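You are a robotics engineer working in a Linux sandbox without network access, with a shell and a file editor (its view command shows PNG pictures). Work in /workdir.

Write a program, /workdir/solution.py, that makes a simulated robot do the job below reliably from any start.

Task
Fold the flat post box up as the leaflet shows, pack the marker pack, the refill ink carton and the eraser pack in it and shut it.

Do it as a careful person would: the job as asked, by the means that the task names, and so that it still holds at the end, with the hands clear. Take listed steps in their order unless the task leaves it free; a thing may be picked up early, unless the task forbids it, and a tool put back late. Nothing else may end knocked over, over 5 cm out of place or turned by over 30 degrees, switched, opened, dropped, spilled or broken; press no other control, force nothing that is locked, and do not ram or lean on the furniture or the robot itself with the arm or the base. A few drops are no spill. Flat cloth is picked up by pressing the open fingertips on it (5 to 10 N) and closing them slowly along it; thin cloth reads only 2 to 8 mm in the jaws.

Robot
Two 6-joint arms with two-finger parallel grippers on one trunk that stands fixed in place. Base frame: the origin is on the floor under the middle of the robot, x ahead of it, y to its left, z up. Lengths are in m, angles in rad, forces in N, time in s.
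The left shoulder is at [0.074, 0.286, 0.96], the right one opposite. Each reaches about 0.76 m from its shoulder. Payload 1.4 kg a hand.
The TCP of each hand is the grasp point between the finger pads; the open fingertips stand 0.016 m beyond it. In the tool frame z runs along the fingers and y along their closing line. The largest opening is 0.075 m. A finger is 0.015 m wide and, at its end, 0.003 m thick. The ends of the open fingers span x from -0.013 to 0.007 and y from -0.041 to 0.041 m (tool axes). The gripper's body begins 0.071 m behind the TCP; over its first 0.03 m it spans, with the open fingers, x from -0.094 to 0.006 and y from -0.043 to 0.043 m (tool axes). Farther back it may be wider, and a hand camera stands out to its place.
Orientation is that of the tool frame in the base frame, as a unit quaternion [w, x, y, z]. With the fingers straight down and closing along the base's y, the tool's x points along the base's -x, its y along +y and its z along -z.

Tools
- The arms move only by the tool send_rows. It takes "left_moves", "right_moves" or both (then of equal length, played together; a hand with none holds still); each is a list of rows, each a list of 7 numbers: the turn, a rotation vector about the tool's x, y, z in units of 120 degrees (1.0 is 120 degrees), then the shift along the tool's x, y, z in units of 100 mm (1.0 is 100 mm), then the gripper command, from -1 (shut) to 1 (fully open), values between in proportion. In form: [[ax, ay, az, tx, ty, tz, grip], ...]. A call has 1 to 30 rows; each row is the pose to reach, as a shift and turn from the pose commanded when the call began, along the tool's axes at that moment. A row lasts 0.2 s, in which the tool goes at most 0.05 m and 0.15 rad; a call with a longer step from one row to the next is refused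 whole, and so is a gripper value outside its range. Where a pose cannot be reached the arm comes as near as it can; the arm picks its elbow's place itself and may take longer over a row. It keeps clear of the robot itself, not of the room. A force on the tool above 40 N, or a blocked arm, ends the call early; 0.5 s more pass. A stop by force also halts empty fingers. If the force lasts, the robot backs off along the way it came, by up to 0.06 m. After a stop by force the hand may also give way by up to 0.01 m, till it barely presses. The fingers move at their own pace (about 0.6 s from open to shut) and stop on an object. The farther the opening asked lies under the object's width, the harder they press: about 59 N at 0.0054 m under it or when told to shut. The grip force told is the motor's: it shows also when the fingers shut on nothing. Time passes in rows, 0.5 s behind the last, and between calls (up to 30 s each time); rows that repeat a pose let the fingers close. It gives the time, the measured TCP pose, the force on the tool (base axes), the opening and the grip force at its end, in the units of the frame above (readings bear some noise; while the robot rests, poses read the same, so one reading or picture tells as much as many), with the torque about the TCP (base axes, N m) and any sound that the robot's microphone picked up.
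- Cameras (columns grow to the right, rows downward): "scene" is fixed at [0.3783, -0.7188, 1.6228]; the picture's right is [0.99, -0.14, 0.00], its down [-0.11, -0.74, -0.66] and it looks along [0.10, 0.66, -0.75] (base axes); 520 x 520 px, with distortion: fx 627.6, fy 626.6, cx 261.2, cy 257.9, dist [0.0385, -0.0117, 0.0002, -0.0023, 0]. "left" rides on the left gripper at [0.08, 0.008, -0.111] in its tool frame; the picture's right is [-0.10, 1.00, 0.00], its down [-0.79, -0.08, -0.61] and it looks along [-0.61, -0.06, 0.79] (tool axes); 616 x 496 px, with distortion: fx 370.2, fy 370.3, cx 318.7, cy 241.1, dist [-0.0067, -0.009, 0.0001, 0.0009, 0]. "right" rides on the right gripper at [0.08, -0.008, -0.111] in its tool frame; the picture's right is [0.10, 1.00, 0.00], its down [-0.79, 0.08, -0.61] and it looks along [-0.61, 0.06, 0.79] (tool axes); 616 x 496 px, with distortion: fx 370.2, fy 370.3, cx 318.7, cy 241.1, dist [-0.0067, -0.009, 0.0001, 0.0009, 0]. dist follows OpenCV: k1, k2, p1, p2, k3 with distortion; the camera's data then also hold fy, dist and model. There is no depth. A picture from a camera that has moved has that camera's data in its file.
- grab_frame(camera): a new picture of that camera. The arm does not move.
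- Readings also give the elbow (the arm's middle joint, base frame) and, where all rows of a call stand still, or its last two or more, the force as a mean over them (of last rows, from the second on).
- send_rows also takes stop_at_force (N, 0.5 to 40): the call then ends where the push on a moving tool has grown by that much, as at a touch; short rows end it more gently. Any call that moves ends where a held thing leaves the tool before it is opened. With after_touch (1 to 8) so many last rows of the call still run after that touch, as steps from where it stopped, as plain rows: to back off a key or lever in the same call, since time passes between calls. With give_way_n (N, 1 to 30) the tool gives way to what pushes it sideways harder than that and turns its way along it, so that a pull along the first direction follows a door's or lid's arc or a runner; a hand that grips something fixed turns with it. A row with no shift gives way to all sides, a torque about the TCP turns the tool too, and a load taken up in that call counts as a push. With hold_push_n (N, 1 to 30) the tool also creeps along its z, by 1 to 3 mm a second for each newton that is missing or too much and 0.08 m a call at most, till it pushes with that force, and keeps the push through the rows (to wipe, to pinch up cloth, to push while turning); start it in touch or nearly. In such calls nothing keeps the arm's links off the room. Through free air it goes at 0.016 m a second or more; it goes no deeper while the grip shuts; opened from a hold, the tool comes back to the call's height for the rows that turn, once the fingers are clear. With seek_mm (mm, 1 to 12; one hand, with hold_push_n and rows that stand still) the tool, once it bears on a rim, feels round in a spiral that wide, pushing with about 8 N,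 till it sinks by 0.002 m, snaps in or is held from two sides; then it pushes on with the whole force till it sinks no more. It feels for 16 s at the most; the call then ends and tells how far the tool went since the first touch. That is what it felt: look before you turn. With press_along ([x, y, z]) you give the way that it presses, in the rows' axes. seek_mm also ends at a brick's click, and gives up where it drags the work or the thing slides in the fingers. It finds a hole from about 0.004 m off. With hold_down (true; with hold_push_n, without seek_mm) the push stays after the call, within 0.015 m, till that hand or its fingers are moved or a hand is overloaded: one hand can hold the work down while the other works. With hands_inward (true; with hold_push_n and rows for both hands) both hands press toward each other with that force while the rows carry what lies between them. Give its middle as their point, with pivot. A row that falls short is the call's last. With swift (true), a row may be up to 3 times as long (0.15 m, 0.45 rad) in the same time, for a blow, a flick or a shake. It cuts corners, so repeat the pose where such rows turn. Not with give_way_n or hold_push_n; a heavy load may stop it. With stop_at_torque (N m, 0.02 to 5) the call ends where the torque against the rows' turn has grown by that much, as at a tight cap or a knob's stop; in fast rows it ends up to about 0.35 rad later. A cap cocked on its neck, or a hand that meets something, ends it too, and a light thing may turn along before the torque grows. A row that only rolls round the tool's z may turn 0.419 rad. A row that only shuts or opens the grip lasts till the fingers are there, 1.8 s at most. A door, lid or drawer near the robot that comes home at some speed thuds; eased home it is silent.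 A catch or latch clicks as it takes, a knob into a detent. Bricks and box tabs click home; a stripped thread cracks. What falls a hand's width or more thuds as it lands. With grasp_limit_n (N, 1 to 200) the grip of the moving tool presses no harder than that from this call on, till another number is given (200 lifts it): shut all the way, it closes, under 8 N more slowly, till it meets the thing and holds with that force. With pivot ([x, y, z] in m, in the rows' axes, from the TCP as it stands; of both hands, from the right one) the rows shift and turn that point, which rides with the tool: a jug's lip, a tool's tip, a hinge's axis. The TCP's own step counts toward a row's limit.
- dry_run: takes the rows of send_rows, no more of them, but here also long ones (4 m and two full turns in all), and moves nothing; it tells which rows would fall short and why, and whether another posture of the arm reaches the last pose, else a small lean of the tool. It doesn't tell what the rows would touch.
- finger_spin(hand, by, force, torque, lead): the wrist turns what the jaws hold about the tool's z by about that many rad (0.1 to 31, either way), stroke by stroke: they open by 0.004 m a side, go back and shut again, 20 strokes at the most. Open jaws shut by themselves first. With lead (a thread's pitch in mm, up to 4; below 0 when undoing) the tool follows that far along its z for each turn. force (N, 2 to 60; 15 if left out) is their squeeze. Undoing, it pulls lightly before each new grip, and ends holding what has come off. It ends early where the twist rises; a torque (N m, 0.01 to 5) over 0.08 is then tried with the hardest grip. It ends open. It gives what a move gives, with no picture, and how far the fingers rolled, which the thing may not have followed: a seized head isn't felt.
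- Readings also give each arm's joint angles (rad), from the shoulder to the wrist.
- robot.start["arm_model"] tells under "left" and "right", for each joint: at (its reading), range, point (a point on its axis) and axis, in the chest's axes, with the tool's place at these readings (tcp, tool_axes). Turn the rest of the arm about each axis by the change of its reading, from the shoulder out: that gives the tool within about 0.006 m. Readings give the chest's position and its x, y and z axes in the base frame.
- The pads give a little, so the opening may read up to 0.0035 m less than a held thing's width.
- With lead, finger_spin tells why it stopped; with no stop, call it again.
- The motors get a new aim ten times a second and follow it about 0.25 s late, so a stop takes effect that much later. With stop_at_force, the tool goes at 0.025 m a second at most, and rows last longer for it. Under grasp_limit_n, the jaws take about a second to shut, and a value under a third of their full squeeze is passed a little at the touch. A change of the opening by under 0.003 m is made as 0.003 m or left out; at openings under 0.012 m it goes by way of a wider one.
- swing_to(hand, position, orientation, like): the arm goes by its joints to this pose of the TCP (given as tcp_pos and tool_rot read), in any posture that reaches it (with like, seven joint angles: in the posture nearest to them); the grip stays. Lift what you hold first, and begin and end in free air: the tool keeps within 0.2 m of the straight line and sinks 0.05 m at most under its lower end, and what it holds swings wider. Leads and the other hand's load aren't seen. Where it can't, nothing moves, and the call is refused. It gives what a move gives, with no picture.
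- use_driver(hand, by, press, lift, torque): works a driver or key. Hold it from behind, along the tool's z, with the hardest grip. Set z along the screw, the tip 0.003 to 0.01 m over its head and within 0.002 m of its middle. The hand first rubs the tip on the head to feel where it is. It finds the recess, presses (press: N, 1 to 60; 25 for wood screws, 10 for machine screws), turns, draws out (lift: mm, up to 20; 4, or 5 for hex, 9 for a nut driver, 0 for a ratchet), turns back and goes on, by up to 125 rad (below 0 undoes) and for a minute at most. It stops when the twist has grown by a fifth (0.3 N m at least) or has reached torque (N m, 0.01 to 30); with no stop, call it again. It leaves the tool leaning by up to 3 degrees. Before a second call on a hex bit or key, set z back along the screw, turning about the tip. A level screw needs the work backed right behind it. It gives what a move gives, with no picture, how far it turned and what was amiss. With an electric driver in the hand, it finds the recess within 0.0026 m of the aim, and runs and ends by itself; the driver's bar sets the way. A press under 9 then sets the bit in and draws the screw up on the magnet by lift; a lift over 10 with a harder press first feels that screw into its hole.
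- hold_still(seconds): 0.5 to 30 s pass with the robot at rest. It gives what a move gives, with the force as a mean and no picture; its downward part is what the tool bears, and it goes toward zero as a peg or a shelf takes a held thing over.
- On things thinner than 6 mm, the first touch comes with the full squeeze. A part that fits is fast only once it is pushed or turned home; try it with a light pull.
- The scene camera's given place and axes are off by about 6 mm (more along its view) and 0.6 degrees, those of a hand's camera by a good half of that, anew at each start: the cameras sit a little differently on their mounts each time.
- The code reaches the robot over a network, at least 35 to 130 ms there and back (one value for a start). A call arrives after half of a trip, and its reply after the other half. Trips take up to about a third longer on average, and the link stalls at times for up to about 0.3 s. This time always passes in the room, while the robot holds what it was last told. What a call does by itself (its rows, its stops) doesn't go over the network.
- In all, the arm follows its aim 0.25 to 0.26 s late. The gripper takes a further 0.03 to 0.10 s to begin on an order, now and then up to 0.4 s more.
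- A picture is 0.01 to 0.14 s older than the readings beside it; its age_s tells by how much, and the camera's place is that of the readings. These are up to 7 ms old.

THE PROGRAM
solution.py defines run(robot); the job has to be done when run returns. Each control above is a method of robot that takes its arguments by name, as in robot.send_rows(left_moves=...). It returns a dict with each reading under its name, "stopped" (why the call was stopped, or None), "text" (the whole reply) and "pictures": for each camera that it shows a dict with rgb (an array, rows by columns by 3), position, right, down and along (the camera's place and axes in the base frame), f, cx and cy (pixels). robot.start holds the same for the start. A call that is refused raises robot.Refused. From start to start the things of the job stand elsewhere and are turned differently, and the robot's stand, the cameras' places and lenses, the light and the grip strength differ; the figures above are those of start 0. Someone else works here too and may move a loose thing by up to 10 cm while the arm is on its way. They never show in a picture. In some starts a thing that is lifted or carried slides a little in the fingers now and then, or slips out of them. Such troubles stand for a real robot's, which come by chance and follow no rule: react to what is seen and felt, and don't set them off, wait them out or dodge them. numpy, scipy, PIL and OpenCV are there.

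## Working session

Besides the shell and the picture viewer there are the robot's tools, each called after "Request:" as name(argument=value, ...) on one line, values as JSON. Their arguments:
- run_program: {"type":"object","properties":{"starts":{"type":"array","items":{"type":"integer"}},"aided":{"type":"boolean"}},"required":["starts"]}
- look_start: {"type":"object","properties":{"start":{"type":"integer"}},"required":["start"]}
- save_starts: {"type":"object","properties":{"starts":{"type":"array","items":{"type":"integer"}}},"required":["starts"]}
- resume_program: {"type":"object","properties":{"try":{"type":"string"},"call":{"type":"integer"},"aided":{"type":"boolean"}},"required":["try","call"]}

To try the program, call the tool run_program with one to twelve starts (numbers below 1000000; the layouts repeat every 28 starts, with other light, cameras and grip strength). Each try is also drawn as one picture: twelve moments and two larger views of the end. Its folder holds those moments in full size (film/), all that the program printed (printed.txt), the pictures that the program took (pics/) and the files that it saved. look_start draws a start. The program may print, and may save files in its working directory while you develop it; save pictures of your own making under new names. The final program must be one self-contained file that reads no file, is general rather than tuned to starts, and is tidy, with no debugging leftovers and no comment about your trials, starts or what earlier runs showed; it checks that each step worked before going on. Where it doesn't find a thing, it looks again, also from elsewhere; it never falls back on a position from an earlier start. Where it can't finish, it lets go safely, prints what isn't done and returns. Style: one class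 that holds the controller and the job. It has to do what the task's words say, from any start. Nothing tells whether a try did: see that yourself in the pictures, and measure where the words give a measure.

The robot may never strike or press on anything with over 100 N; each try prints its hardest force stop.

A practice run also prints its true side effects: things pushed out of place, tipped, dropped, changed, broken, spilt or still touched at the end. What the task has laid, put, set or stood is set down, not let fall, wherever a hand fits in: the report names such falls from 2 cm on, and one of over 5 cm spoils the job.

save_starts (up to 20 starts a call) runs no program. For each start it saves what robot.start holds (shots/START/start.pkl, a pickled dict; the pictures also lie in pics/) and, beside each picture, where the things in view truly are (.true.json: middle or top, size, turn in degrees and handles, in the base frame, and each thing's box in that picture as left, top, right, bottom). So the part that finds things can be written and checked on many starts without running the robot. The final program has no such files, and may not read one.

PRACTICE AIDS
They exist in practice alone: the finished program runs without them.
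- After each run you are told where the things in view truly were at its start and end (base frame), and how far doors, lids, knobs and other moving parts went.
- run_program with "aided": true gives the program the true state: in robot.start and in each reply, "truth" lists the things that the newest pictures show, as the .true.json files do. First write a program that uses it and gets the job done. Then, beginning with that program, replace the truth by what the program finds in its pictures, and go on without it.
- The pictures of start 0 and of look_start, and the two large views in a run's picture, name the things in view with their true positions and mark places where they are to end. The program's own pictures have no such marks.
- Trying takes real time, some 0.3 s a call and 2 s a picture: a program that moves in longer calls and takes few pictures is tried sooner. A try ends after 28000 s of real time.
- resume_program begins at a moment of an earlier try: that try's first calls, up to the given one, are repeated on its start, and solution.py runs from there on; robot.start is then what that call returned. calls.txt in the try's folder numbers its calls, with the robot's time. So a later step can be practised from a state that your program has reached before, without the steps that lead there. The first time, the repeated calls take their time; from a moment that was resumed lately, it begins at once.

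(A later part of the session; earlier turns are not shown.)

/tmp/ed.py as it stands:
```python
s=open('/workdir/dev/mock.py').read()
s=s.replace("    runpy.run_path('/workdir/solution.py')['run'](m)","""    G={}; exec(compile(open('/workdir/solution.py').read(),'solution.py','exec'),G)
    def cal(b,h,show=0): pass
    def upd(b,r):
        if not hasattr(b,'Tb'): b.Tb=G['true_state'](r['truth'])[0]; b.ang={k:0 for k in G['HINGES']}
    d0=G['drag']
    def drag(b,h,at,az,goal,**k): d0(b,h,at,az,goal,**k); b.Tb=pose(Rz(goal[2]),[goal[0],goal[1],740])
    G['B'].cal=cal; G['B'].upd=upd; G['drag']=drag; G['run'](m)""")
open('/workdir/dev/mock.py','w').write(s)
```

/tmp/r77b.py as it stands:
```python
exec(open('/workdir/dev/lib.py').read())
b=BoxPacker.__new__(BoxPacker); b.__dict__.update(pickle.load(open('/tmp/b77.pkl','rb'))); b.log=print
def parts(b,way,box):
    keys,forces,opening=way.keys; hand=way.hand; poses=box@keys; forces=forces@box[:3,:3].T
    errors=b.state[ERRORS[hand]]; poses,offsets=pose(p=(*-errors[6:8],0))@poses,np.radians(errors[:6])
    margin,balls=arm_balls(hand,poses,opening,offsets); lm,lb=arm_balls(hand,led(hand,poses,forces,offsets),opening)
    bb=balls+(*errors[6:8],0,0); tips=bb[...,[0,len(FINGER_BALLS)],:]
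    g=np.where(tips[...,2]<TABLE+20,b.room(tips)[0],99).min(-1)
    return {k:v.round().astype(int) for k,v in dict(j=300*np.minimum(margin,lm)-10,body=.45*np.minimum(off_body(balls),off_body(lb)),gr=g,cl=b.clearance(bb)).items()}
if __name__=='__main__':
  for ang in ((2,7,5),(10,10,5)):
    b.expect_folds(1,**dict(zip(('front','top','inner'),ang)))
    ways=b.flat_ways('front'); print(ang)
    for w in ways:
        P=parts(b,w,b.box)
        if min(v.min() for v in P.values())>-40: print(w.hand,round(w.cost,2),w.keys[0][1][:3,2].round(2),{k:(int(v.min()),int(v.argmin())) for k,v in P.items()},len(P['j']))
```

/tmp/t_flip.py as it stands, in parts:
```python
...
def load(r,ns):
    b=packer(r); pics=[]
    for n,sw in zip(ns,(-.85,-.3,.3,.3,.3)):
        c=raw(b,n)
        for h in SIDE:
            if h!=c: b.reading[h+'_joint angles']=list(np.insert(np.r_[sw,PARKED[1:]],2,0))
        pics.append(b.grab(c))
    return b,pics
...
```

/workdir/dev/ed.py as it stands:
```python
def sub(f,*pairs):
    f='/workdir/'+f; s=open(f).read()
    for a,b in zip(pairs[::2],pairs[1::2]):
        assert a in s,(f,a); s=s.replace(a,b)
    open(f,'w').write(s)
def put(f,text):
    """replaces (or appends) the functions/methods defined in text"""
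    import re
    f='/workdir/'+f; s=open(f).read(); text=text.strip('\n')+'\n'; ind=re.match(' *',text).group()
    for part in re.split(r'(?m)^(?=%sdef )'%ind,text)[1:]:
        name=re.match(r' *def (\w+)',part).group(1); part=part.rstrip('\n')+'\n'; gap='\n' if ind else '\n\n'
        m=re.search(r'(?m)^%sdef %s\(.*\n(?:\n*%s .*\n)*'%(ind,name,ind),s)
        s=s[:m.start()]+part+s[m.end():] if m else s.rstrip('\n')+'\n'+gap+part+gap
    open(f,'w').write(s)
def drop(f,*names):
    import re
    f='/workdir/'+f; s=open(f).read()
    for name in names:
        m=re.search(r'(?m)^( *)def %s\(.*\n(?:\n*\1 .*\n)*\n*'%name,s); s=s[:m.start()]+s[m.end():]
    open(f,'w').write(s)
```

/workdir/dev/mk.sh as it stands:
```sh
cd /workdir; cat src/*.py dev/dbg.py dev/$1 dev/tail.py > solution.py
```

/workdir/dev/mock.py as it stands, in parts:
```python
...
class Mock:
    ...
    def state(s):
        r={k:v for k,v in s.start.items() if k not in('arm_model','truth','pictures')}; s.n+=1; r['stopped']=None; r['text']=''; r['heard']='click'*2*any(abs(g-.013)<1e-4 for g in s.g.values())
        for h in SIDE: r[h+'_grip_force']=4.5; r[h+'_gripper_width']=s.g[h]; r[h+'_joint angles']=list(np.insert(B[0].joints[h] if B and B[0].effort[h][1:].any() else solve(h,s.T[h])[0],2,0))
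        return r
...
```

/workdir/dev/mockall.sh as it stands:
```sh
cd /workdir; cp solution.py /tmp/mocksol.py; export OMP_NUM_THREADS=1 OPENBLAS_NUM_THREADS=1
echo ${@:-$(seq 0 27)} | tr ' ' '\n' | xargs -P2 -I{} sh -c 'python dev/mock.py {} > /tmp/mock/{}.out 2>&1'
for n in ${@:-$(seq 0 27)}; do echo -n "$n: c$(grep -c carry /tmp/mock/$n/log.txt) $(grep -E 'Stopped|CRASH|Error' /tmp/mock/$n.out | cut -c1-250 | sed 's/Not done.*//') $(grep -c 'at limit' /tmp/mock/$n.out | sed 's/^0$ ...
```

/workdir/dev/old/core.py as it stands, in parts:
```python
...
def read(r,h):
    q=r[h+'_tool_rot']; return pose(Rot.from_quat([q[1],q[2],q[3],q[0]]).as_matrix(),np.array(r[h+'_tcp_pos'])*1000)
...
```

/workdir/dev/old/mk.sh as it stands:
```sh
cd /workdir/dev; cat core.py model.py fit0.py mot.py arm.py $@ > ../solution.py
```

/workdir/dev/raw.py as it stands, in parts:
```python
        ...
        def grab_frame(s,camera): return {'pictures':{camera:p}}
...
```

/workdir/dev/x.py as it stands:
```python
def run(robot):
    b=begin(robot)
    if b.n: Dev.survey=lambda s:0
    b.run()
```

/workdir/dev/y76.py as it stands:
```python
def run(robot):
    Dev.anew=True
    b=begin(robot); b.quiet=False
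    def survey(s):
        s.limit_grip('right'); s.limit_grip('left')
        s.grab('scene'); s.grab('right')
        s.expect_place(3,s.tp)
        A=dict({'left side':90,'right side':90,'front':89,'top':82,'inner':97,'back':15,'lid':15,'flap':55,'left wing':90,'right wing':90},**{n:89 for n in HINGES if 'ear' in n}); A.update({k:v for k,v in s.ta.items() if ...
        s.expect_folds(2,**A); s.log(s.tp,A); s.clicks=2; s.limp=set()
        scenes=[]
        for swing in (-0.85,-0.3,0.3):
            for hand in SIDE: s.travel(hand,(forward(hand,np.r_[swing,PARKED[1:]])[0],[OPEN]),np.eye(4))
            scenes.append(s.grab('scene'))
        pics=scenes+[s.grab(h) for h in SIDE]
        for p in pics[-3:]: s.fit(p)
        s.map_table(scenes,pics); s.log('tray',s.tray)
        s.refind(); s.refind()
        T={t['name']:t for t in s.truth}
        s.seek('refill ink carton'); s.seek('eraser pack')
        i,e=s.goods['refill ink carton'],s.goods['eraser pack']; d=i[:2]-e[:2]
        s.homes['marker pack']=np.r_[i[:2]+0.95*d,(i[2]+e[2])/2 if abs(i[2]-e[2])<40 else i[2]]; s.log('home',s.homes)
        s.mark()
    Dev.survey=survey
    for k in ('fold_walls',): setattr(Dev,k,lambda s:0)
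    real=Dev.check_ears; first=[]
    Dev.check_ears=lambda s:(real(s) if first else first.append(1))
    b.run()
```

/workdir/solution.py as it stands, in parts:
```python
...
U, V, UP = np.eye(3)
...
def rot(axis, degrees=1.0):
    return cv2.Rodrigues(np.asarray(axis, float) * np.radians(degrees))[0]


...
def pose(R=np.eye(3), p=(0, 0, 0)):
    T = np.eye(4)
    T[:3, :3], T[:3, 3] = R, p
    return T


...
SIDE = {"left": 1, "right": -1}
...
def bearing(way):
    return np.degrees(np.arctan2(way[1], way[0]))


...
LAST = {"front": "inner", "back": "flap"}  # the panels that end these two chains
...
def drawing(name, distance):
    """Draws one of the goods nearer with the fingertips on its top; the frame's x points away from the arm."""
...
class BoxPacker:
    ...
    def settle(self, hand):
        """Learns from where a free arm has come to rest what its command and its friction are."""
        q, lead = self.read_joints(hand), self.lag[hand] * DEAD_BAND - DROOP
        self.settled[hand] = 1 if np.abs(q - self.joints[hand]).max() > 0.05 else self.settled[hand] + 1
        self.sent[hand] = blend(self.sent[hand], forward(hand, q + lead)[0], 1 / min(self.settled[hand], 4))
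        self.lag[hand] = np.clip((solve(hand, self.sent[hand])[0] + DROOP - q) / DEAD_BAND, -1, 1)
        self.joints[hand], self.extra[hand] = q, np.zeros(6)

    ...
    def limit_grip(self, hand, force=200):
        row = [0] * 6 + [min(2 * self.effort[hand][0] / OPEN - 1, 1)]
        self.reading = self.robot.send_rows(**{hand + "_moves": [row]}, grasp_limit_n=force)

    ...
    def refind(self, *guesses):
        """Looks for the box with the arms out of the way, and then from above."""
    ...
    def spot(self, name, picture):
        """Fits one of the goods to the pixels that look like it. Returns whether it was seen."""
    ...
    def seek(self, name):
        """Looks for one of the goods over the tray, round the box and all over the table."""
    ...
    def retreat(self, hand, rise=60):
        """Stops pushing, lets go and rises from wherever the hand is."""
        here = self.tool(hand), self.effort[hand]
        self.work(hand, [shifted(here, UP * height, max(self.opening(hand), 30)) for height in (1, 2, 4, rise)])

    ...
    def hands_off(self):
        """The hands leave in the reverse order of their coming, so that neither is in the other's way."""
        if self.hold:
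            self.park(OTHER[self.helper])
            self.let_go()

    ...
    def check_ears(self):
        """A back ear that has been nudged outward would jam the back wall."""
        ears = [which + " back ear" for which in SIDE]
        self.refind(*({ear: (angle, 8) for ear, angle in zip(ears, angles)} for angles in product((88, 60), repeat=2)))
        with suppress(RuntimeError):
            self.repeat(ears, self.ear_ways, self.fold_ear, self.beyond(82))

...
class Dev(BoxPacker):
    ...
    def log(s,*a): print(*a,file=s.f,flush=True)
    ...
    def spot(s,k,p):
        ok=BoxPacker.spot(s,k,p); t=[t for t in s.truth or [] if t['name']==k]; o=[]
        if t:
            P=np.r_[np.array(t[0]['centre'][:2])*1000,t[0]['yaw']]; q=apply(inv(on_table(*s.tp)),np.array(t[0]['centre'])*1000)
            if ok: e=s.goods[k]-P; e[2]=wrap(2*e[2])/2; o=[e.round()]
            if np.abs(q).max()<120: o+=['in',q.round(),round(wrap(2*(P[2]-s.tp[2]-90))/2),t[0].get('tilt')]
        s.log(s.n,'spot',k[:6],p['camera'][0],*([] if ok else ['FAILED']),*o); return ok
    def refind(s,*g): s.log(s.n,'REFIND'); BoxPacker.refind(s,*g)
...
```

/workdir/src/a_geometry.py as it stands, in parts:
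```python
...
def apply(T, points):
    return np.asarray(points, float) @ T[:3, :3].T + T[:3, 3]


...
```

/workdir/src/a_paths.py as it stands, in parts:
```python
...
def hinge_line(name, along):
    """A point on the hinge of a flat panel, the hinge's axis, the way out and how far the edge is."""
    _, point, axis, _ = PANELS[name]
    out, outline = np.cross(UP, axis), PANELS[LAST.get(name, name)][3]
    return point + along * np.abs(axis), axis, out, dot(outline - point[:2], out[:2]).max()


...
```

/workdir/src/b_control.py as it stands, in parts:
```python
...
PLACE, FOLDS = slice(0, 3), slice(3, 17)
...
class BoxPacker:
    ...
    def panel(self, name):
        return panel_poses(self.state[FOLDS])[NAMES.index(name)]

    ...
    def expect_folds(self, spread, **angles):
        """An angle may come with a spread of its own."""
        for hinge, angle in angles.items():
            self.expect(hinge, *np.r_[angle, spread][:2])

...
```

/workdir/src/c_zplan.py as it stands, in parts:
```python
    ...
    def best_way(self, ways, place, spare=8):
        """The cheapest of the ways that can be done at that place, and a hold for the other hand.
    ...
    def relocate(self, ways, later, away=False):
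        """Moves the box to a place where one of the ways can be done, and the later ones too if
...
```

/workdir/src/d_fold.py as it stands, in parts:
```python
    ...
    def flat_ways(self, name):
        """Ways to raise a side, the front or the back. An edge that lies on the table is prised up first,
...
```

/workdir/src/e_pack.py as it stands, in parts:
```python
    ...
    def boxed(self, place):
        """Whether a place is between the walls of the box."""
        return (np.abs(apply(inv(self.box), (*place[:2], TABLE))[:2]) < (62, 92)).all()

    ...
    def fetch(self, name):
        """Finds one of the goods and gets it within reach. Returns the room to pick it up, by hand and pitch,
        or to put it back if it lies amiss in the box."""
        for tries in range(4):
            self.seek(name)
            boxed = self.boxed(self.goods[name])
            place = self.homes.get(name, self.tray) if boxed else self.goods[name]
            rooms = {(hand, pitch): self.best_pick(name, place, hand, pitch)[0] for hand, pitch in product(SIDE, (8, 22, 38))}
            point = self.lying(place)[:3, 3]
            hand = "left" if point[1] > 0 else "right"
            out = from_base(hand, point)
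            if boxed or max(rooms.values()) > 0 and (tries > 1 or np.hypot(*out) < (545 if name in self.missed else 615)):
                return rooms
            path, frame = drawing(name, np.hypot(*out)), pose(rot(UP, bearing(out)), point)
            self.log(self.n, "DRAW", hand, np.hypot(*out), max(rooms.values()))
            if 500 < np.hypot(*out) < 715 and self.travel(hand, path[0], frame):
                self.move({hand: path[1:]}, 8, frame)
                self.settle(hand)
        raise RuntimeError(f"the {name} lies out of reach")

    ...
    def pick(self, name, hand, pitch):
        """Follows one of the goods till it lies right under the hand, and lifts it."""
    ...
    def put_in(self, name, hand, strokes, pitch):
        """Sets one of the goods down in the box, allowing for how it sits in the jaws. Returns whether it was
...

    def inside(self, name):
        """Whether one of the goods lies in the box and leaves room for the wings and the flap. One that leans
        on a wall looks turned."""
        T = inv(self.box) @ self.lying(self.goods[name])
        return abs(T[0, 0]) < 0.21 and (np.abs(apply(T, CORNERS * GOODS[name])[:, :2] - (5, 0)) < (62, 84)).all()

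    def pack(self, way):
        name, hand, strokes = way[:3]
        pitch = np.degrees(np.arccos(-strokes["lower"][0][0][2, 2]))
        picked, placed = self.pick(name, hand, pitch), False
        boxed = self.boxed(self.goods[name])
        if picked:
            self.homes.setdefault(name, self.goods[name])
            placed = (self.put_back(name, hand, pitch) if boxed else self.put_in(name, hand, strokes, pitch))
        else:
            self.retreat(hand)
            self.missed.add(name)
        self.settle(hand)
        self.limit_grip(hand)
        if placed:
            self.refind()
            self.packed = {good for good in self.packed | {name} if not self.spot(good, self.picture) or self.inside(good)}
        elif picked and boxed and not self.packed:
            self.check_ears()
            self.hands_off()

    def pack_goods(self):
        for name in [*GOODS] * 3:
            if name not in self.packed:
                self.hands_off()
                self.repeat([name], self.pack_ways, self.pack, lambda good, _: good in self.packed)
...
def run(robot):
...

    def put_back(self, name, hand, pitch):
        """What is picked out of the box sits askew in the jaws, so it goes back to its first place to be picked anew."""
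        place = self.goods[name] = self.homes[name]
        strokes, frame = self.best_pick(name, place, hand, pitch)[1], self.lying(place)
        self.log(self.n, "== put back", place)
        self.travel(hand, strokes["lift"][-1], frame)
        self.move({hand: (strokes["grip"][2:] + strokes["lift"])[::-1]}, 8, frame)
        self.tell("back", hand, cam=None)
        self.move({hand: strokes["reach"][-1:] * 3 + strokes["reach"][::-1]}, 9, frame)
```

```bash
cd /workdir; cat runs/115_start76/log.txt; cat runs/115_start76/printed.txt; ls runs/115_start76; python - <<'EOF'
import pickle
s=pickle.load(open('/workdir/shots/20/start.pkl','rb')); print(s.keys(), s['pictures']['left'].keys())
EOF
grep -n "def told_pose" -A6 src/a_geometry.py
```

```text
CRASH KeyError('left') [('run', 2249), ('run', 2221), ('begin', 2207), ('__init__', 2156), ('__init__', 807)]
calls.txt
film
film.png
log.txt
pics
printed.txt
rec.pkl
solution.py
state.pkl
dict_keys(['stopped', 'text', 'time', 'left_tcp_pos', 'left_tool_rot', 'left_force', 'left_ft_torque', 'left_gripper_width', 'left_grip_force', 'left_joint angles', 'left_elbow', 'right_tcp_pos', 'right_tool_rot', 'right_force', 'right_ft_torque', 'right_gripper_width', 'right_grip_force', 'right_joint angles', 'right_elbow', 'chest position', 'chest axes', 'pictures', 'arm_model']) dict_keys(['position', 'right', 'down', 'along', 'f', 'cx', 'cy', 'fy', 'dist', 'model', 'age_s', 'rgb'])
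321:def told_pose(picture):
322-    a, _, b = np.linalg.svd(np.column_stack([picture[k] for k in ("right", "down", "along")]))
323-    return pose(a @ b, np.array(picture["position"]) * 1000)
324-
325-
326-def project(picture, camera, points):
327-    """Pixels of points; far outside the picture for points that the camera can't see."""
```

```bash
cd /workdir; python - <<'EOF'
exec(open('/workdir/dev/ed.py').read())
sub('dev/y76.py',"    Dev.anew=True\n","    Dev.anew=True\n    P={h:robot.grab_frame(camera=h)['pictures'][h] for h in SIDE}; robot.start['pictures'].update(P)\n",
"""        T={t['name']:t for t in s.truth}
        s.seek('refill ink carton'); s.seek('eraser pack')
        i,e=s.goods['refill ink carton'],s.goods['eraser pack']; d=i[:2]-e[:2]
        s.homes['marker pack']=np.r_[i[:2]+0.95*d,(i[2]+e[2])/2 if abs(i[2]-e[2])<40 else i[2]]; s.log('home',s.homes)
""","        s.homes['marker pack']=np.array([444,-106,-14.]); s.goods['marker pack']=s.homes['marker pack']\n")
# put_back belongs beside put_in
s=open('/workdir/src/e_pack.py').read()
i=s.index('    def put_back'); part=s[i:].rstrip('\n')+'\n\n'; s=s[:i].rstrip('\n')+'\n'
s=s.replace('    def inside(',part+'    def inside(')
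open('/workdir/src/e_pack.py','w').write(s)
EOF
tail -12 src/e_pack.py; sh dev/mk.sh y76.py; python -c "import ast;ast.parse(open('/workdir/solution.py').read())"
```

```text
            for what in list(steps):
                steps[what]()
                del steps[what]
            print("The box is folded, packed and shut.")
        except (RuntimeError, self.robot.Refused) as trouble:
            print(f"Stopped: {trouble}. Not done: {', '.join(steps)}.")
        finally:
            self.stand_clear()


def run(robot):
    BoxPacker(robot).run()
```

Request:
resume_program(try="113_start76", call=443, aided=true)

```text
start 76: the program ran to its end; ended at 1756 s after 234 calls; force stops 0; side effects: none; picture: runs/116_start76/film.png
truly, at the start (base frame, m): flat post box middle [0.442, 0.228, 0.741], turned 9.0 degrees; marker pack middle [0.444, -0.106, 0.758], turned -14.0 degrees; flat post box inside top [0.441, 0.23, 0.743], turned 9.0 degrees; refill ink carton middle [0.402, -0.183, 0.76], turned -21.0 degrees; eraser pack middle [0.409, -0.268, 0.757], turned -9.0 degrees; goods work board middle [0.421, -0.188, 0.744], turned -16.0 degrees; flat post box left front ear middle [0.342, 0.123, 0.741], turned to -0.0 degrees (shut 90.0, open 0.0); flat post box left side middle [0.327, 0.209, 0.741], turned to 0.0 degrees (shut 90.0, open 0.0); flat post box front wall middle [0.456, 0.143, 0.741], turned to -0.0 degrees (shut 90.0, open 0.0); flat post box wall top middle [0.46, 0.116, 0.741], turned to -0.0 degrees (shut 90.0, open 0.0); flat post box inner wall middle [0.464, 0.09, 0.741], turned to -0.0 degrees (shut 90.0, open 0.0); flat post box left back ear middle [0.314, 0.293, 0.741], turned to 0.0 degrees (shut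 90.0, open 0.0); flat post box back wall middle [0.428, 0.312, 0.741], turned to -0.0 degrees (shut 90.0, open 0.0); flat post box left lid wing middle [0.311, 0.378, 0.741], turned to 0.0 degrees (shut 90.0, open 0.0); flat post box right front ear middle [0.57, 0.16, 0.741], turned to -0.0 degrees (shut 90.0, open 0.0); flat post box right side middle [0.556, 0.247, 0.741], turned to 0.0 degrees (shut 90.0, open 0.0)
truly, at the end (base frame, m): flat post box middle [0.389, 0.095, 0.741], turned 7.0 degrees; flat post box inside top [0.389, 0.097, 0.743], turned 7.0 degrees; goods work board middle [0.421, -0.188, 0.744], turned -16.0 degrees; flat post box left back ear middle [0.318, 0.146, 0.765], turned to 89.4 degrees (shut 90.0, open 0.0); flat post box back wall middle [0.382, 0.157, 0.766], turned to 87.6 degrees (shut 90.0, open 0.0)
truly, parts that move: flat post box left front ear turns from 90 (shut) to 0 (open) degrees: -0 at the start, -0 to 89.6 on the way, 89.6 at the end; flat post box left side turns from 90 (shut) to 0 (open) degrees: 0 at the start, 0 to 90.8 on the way, 90.2 at the end; flat post box front wall turns from 90 (shut) to 0 (open) degrees: -0 at the start, -0 to 90.6 on the way, 89.6 at the end; flat post box wall top turns from 90 (shut) to 0 (open) degrees: -0 at the start, -0 to 78.5 on the way, 77.4 at the end; flat post box inner wall turns from 90 (shut) to 0 (open) degrees: -0 at the start, -0 to 103.2 on the way, 101.6 at the end; flat post box left back ear turns from 90 (shut) to 0 (open) degrees: 0 at the start, 0 to 163.2 on the way, 89.4 at the end; flat post box back wall turns from 90 (shut) to 0 (open) degrees: -0 at the start, -0 to 90.6 on the way, 87.6 at the end; flat post box left lid wing turns from 90 (shut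) to 0 (open) degrees: 0 at the start, 0 to 93.3 on the way, 91.6 at the end
```

```bash
cd /workdir; cut -c1-210 runs/116_start76/log.txt; python dev/final.py >/dev/null; cp solution.py /tmp/clean4_candidate.py
```

```text
[414.7 116.9 146.5] {'left side': 90.8, 'right side': 90.0, 'front': 89.5, 'top': 78.5, 'inner': 100.5, 'back': 5.8, 'lid': -0.6, 'flap': 56.0, 'left wing': 93.3, 'right wing': 95.5, 'left front ear': 89, 'left
tray [ 420.  -188.    73.5]
15 REFIND
18 look s 0.73  [-0. -0. -1.] 
20 look l 0.68  [ 0. -1. -0.] 
20 REFIND
22 look s 0.72  [ 0. -1. -0.] 
24 look l 0.68  [ 0. -1. -0.] 
27 spot marker r [  0.  29. -24.] in [32. 22. 38.] -22 21
way marker pack left [ 0.  -0.4 -0.9]
30 look l 0.78  [ 1. -1. -0.] 
31 == marker pack
33 spot marker l [17. -6. 11.] in [32. 22. 38.] -22 21
35 spot marker l [11. 13. -8.] in [32. 22. 38.] -22 21
37 spot marker l [18.  7.  1.] in [32. 22. 38.] -22 21
39 spot marker l [10.  9. -2.] in [32. 22. 38.] -22 21
42 reach [-1.4 -0.5  0. ] [0.4 0.3 4.4] [415. 117. 146.] top=78 inner=100 lbe=74 front=90 rbe=87 ls=91 back=6 rs=90 lw=93 rw=96 flap=56 lfe=90
43 == put back [ 444. -106.  -14.]
45 back l [-148.8  169.5   21.7] F [ 1 -1  2] w42/9N [415. 117. 146.] 
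47 REFIND
49 look s 0.80  [ 0. -0. -0.] lbe=76 rbe=88(87)
51 look l 0.79  [ 1. -0. -0.] lbe=76(74) rbe=88(87)
carry to [390.  91.  26.] left 16 60 
53 look l 0.71  [ 1. -0. -0.] 
58 look l 0.79  [ 2. -1. -0.] 
way left back ear left [ 0.2 -0.1 -1. ] [-58 -55] [ 0.   0.6 -0.8]
62 look r 0.76  [ 1. -1. -0.] 
66 look l 0.82  [ 0.  0. -1.] 
67 == left back ear
73 look l 0.79  [ 2.  1. -0.] ls=93(90) lbe=92(93)
77 spot marker r [-3. -3. -1.]
way marker pack left [ 0.  -0.6 -0.8]
80 look l 0.80  [ 3.  0. -1.] 
81 == marker pack
83 spot marker l [ 1. -4. -0.]
86 reach [-2.1  0.9 -4. ] [1.1 0.2 7.3] [388.  93.  26.] lbe=93 rfe=90
89 look l 0.82  [ 4.  1. -1.] 
off [ 0. -4. -2.]
92 lower l [26.2 -4.3  5.4] F [-3  4  7] w41/13N [389.  93.  27.] 
94 REFIND
96 look s 0.74  [ 1. -0. -1.] 
98 look l 0.72  [ 2. -0. -0.] 
98 spot marker l [ 4. -3.  0.] in [24. -2. 12.] -2 0
101 spot refill r [-4. -0.  1.]
way refill ink carton left [ 0.  -0.6 -0.8]
104 look l 0.74  [ 2. -0. -0.] 
105 == refill ink carton
107 spot refill l [ 2. -6. -0.]
109 spot refill l [ 4. -4.  0.]
112 reach [-3.1 -0.6 -5.2] [ 0.7 -1.  10.1] [390.  93.  27.] 
118 spot refill r [-3. -2. -0.]
way refill ink carton right [ 0.   0.4 -0.9]
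120 look r 0.74  [ 2. -0. -0.] 
121 == refill ink carton
123 spot refill r [-1. -2. -1.]
126 reach [ 1.3  2.8 -0.1] [-0.7  0.1  5.6] [390.  93.  27.] 
129 look r 0.72  [ 2. -0. -0.] 
off [0. 0. 2.]
132 lower r [-26.2  35.1   9.8] F [-7 -3  4] w26/9N [389.  93.  27.] 
134 REFIND
137 look s 0.76  [ 2. -0. -1.] 
139 look l 0.72  [ 2. -0. -0.] 
139 spot refill l [ 4. -3. -2.] in [-24.  37.  14.] 0 0
139 spot marker l [ 6. -2. -0.] in [25. -2. 12.] -2 0
142 spot eraser r [-4. -0.  0.]
way eraser pack right [ 0.   0.4 -0.9]
144 look r 0.69  [ 2. -0. -0.] 
145 == eraser pack
148 spot eraser r [-4. -2. -0.]
151 reach [2.1 2.4 1.6] [0.9 1.9 6.5] [387.  92.  27.] 
154 look r 0.71  [ 2. -0. -0.] 
off [ 0. -4.  6.]
157 lower r [-24.6 -40.5  10.7] F [-3 -1  4] w33/13N [386.  91.  26.] 
159 REFIND
162 look s 0.72  [ 2.  0. -0.] 
164 look l 0.69  [ 2. -0. -0.] 
164 spot refill l [ 2. -1. -1.] in [-23.  37.  14.] 1 0
164 spot eraser l [ 2. -2. -1.] in [-23. -36.  11.] 2 0
164 spot marker l [ 5. -2. -0.] in [28. -2. 12.] 0 0
carry to [386. 114.  97.] left 16 0 
166 look l 0.55  [ 2. -1. -0.] 
173 look l 0.59  [ 0.  0. -0.] 
way lid left [-0.6 -0.  -0.8] [-55.5   0. ] [ 0.6 -0.3 -0.7]
176 look r 0.72  [ 0.  0. -1.] 
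180 look l 0.57  [-9.  3. -2.] 
181 == shut
189 half l [37.3  9.2 76.1] F [3 2 6] w0/34N r [-57.6  -5.9  51.3] F [-5  2 16] w6/0N [387. 117.  97.] rbe=91 back=91 lid=41
192 slide l [23.7  8.4 82.3] F [ 2  7 -1] w0/35N [387. 117.  97.] lid=48
194 slid l [24.   8.8 82.1] F [ 2 -2  2] w0/34N r [-58.6  -6.5  51.5] F [-5  5 18] w6/0N [387. 117.  97.] 
box slid [378.  118.8  95.6]
197 look r 0.67  [-3. -1. -0.] lid=49(49) flap=54(56)
200 touch r [-27.6  -2.8 123.5] F [0 0 3] w55/0N [387. 117.  97.] flap=62
202 catch r [-30.4  -1.4 103.1] F [0 0 3] w55/0N [388. 117.  97.] lid=56 flap=75
205 fence l [102.4   6.6   9.4] F [ 3  3 19] w75/0N r [-32.   -1.8 100.8] F [1 1 3] w55/0N [388. 117.  97.] 
215 tuck r [-17.    0.7  57.6] F [ 1 -7  4] w55/2N [386. 115.  96.] lbe=89 back=86 lid=83 rw=94 flap=105
217 hop r [-42.2  -5.3  72.4] F [ 7 -6  0] w66/0N [389.  95.  97.] lid=93 flap=87
221 home r [-45.7  -0.3  46.2] F [0 0 9] w66/0N [389.  95.  97.] lid=96 flap=84
227 spot marker l FAILED
227 spot refill l FAILED
227 spot eraser l FAILED
227 REFIND
229 look s 0.79  [ 1.  3. -0.] back=89(88) lid=95 flap=84 lw=92 rw=92
231 look l 0.79  [ 1.  3. -0.] back=88(88) lid=95(96) flap=84(84) lw=92(92) rw=92
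The box is folded, packed and shut.
```

```bash
cd /workdir; cat > /tmp/r77c.py <<'EOF'
exec(open('/tmp/r77b.py').read().split("def parts")[0])
print(b.state[PLACE], b.state[FOLDS].round())
for ang in ((2,7,5),(3,8,6),(5,8,5),(6,9,5),(10,10,5)):
    b.expect_folds(1,**dict(zip(('front','top','inner'),ang)))
    hinge,axis,out,length=hinge_line('front',0); h=apply(b.panel('inner'),hinge+out*length)[2]
    ways=b.flat_ways('front'); b.carry=lambda *a:None; t=time.time()
    w=b.best_way(ways,b.state[PLACE])[0]
    print(ang,round(h),len(ways),'here:',w and (w.hand,list(w.strokes)))
    try: print('  ',b.relocate(ways,()))
    except RuntimeError as e: print('  ',e)
    print('  ',round(time.time()-t))
EOF
python /tmp/r77c.py
```

```text
[427.7 205.8  23.7] [ 2.  7.  5. -0. -0. -0. 91. 78. 91. -0. 89. 85. 89. -0.]
(2, 7, 5) 16 32 here: ('right', ['push', 'rock', 'prise'])
carry to [403. 231.  24.] left 8 2 
   4.0
   6
(3, 8, 6) 19 32 here: ('right', ['push', 'rock', 'prise'])
carry to [403. 231.  24.] left 8 2 
   4.0
   6
(5, 8, 5) 22 32 here: ('right', ['push', 'rock', 'prise'])
carry to [403. 231.  24.] left 8 2 
   4.0
   7
(6, 9, 5) 24 24 here: None
carry to [403. 281.  60.] left 3 65 [378. 281. 132.]
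   0
   19
(10, 10, 5) 32 24 here: None
carry to [403. 256.  48.] left 8 18 [353. 281. 120.]
   4.0
   8
```

```bash
cd /workdir; mkdir -p /tmp/mock; sh dev/mk.sh x.py; time sh dev/mockall.sh 21 7; python dev/final.py; tail -5 /tmp/mock/21.out
```

```text
21: c11  | 7: c13  | 2130 lines 121
        """What is picked out of the box sits askew in the jaws, so it goes back to its first place to be picked anew."""
327 == shut
box slid [452.  175.9 103.7]
353 REFIND
The box is folded, packed and shut.
 mock ok 356 calls 788.8 s
real	1m14.308s
user	2m14.146s
sys	0m9.629s
```

```bash
cd /workdir; python - <<'EOF'
exec(open('/workdir/dev/ed.py').read())
sub('src/e_pack.py','"""What is picked out of the box sits askew in the jaws, so it goes back to its first place to be picked anew."""','"""What is picked out of the box sits askew in the jaws, so it goes back to its first place for a new grip."""')
put('src/e_pack.py','''
    def pack(self, way):
        name, hand, strokes = way[:3]
        pitch = np.degrees(np.arccos(-strokes["lower"][0][0][2, 2]))
        picked, placed = self.pick(name, hand, pitch), False
        unpacked = picked and self.boxed(self.goods[name])
        if picked:
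            self.homes.setdefault(name, self.goods[name])
        if unpacked:
            self.put_back(name, hand, pitch)
        elif picked:
            placed = self.put_in(name, hand, strokes, pitch)
        else:
            self.retreat(hand)
            self.missed.add(name)
        self.settle(hand)
        self.limit_grip(hand)
        if placed:
            self.refind()
            self.packed = {good for good in self.packed | {name} if not self.spot(good, self.picture) or self.inside(good)}
        elif unpacked and not self.packed:
            self.check_ears()
            self.hands_off()
''')
EOF
python dev/final.py; cp solution.py bak/clean4.py; rm -rf bak/src20; cp -r src bak/src20; md5sum solution.py; python -m pyflakes solution.py 2>&1 | head; diff bak/clean3.py solution.py
```

```text
2133 lines 120
81c7855610ff5c6631b9260ccda934c9  solution.py
python3.13: No module named pyflakes
823c823,824
<         self.tray, self.goods, self.packed, self.missed = None, {}, set(), set()
---
>         self.tray, self.packed, self.missed = None, set(), set()
>         self.goods, self.homes = {}, {}  # where the goods were last seen, and where they were first picked up
1729c1730,1731
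<         """Ways to raise a side, the front or the back. An edge that lies on the table is prised up first."""
---
>         """Ways to raise a side, the front or the back. An edge that lies on the table is prised up first,
>         and so is one that is barely up if there is no room to pinch it."""
1733c1735,1736
<             flat = apply(self.panel(last), hinge + out * length)[2] < (11 if name in LAST else 18)
---
>             height = apply(self.panel(last), hinge + out * length)[2]
>             low = height < (11 if name in LAST else 18)
1738c1741,1742
<             for heading, pitch in product(bearing(axis) + [0, 180], (8, 24, 40)):
---
>             for flat, heading, pitch in product({low, height < 22 if name in LAST else low},
>                                                 bearing(axis) + [0, 180], (8, 24, 40)):
1746c1750,1751
<                 ways += [way_of(name, hand, strokes, abs(pitch - 20) / 100 + abs(along) / 200, holds) for hand in SIDE]
---
>                 cost = abs(pitch - 20) / 100 + abs(along) / 200 + 1.5 * (flat != low)
>                 ways += [way_of(name, hand, strokes, cost, holds) for hand in SIDE]
1859,1865c1864,1870
<     def boxed(self, name):
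<         """Whether one of the goods was last seen between the walls of the box."""
<         return (np.abs(apply(inv(self.box), (*self.goods[name][:2], TABLE))[:2]) < (62, 92)).all()
< 
<     def best_pick(self, name, hand, pitch):
<         """The strokes that pick one of the goods up with the least lean, and the room that they have."""
<         frame, now, boxed, rated = self.lying(self.goods[name]), self.box @ self.tool(hand), self.boxed(name), []
---
>     def boxed(self, place):
>         """Whether a place is between the walls of the box."""
>         return (np.abs(apply(inv(self.box), (*place[:2], TABLE))[:2]) < (62, 92)).all()
> 
>     def best_pick(self, name, place, hand, pitch):
>         """The room that there is to pick one of the goods up at that place, and the strokes with the least lean."""
>         frame, now, boxed, rated = self.lying(place), self.box @ self.tool(hand), self.boxed(place), []
1867c1872
<             strokes = picking(name, stance(heading, pitch, lean), 9 if boxed else 22)
---
>             strokes = picking(name, stance(heading, pitch, lean), 9 if boxed and self.packed else 22)
1874c1879,1880
<         """Finds one of the goods and gets it within reach. Returns the room to pick it up, by hand and pitch."""
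---
>         """Finds one of the goods and gets it within reach. Returns the room to pick it up, by hand and pitch,
>         or to put it back if it lies amiss in the box."""
1877,1878c1883,1887
<             rooms = {(hand, pitch): self.best_pick(name, hand, pitch)[0] for hand, pitch in product(SIDE, (8, 22, 38))}
<             point = self.lying(self.goods[name])[:3, 3]
---
>             boxed = self.boxed(self.goods[name])
>             place = self.homes.get(name, self.tray) if boxed else self.goods[name]
>             rooms = {(hand, pitch): self.best_pick(name, place, hand, pitch)[0]
>                      for hand, pitch in product(SIDE, (8, 22, 38))}
>             point = self.lying(place)[:3, 3]
1881c1890,1891
<             if max(rooms.values()) > 0 and (tries > 1 or np.hypot(*out) < (545 if name in self.missed else 615)):
---
>             if boxed or max(rooms.values()) > 0 and (tries > 1 or np.hypot(*out)
>                                                      < (545 if name in self.missed else 615)):
1899c1909
<             room, strokes = self.best_pick(name, hand, pitch)
---
>             room, strokes = self.best_pick(name, place, hand, pitch)
1905c1915
<         strokes, frame = self.best_pick(name, hand, pitch)[1], self.lying(self.goods[name])
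---
>         strokes, frame = self.best_pick(name, self.goods[name], hand, pitch)[1], self.lying(self.goods[name])
1927,1929c1937
<         # What has been picked out of the box again sits askew in the jaws, which would mislead the camera.
<         off = np.zeros(3) if self.boxed(name) else self.off_grasp(name, hand, grasp)
<         frame = self.box @ pose(p=-strokes["lower"][0][0][:3, :3] @ off)
---
>         frame = self.box @ pose(p=-strokes["lower"][0][0][:3, :3] @ self.off_grasp(name, hand, grasp))
1933a1942,1949
>     def put_back(self, name, hand, pitch):
>         """What is picked out of the box sits askew in the jaws, so it goes back to its first place for a new grip."""
>         place = self.goods[name] = self.homes[name]
>         strokes, frame = self.best_pick(name, place, hand, pitch)[1], self.lying(place)
>         self.travel(hand, strokes["lift"][-1], frame)
>         self.move({hand: (strokes["grip"][2:] + strokes["lift"])[::-1]}, 8, frame)
>         self.move({hand: strokes["reach"][-1:] * 3 + strokes["reach"][::-1]}, 9, frame)
> 
1943c1959,1965
<         if self.pick(name, hand, pitch):
---
>         picked, placed = self.pick(name, hand, pitch), False
>         unpacked = picked and self.boxed(self.goods[name])
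>         if picked:
>             self.homes.setdefault(name, self.goods[name])
>         if unpacked:
>             self.put_back(name, hand, pitch)
>         elif picked:
1946d1967
<             placed = False
1954a1976,1978
>         elif unpacked and not self.packed:
>             self.check_ears()
>             self.hands_off()
2057c2081
<         if any(self.spot(name, picture) and self.boxed(name) for name in GOODS):
---
>         if any(self.spot(name, picture) and self.boxed(self.goods[name]) for name in GOODS):
```

```bash
cd /workdir; python - <<'EOF'
exec(open('/workdir/dev/ed.py').read())
sub('src/e_pack.py','''            if boxed or max(rooms.values()) > 0 and (tries > 1 or np.hypot(*out) < (545 if name in self.missed else 615)):
                return rooms
            path, frame = drawing(name, np.hypot(*out)), pose(rot(UP, bearing(out)), point)
            self.log(self.n, "DRAW", hand, np.hypot(*out), max(rooms.values()))
            if 500 < np.hypot(*out) < 715 and''','''            far = np.hypot(*out)
            if boxed or max(rooms.values()) > 0 and (tries > 1 or far < (545 if name in self.missed else 615)):
                return rooms
            path, frame = drawing(name, far), pose(rot(UP, bearing(out)), point)
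            self.log(self.n, "DRAW", hand, far, max(rooms.values()))
            if 500 < far < 715 and''')
sub('src/d_fold.py','''            low = height < (11 if name in LAST else 18)
''','''            low, barely = height < np.array((11, 22) if name in LAST else (18, 18))
''','product({low, height < 22 if name in LAST else low},','product({low, barely},')
EOF
python /tmp/r77c.py 2>&1 | head -4; sh dev/mk.sh x.py; sh dev/mockall.sh 0 8; python dev/final.py; cp solution.py bak/clean4.py; rm -rf bak/src20; cp -r src bak/src20; md5sum solution.py; grep -c "self.log\|self.tell" solution.py
```

```text
[427.7 205.8  23.7] [ 2.  7.  5. -0. -0. -0. 91. 78. 91. -0. 89. 85. 89. -0.]
(2, 7, 5) 16 32 here: ('right', ['push', 'rock', 'prise'])
carry to [403. 231.  24.] left 8 2 
   4.0
0: c8  | 8: c10  | 2132 lines 120
843e27c4c33e4ffb60f53ac974572602  solution.py
0
```

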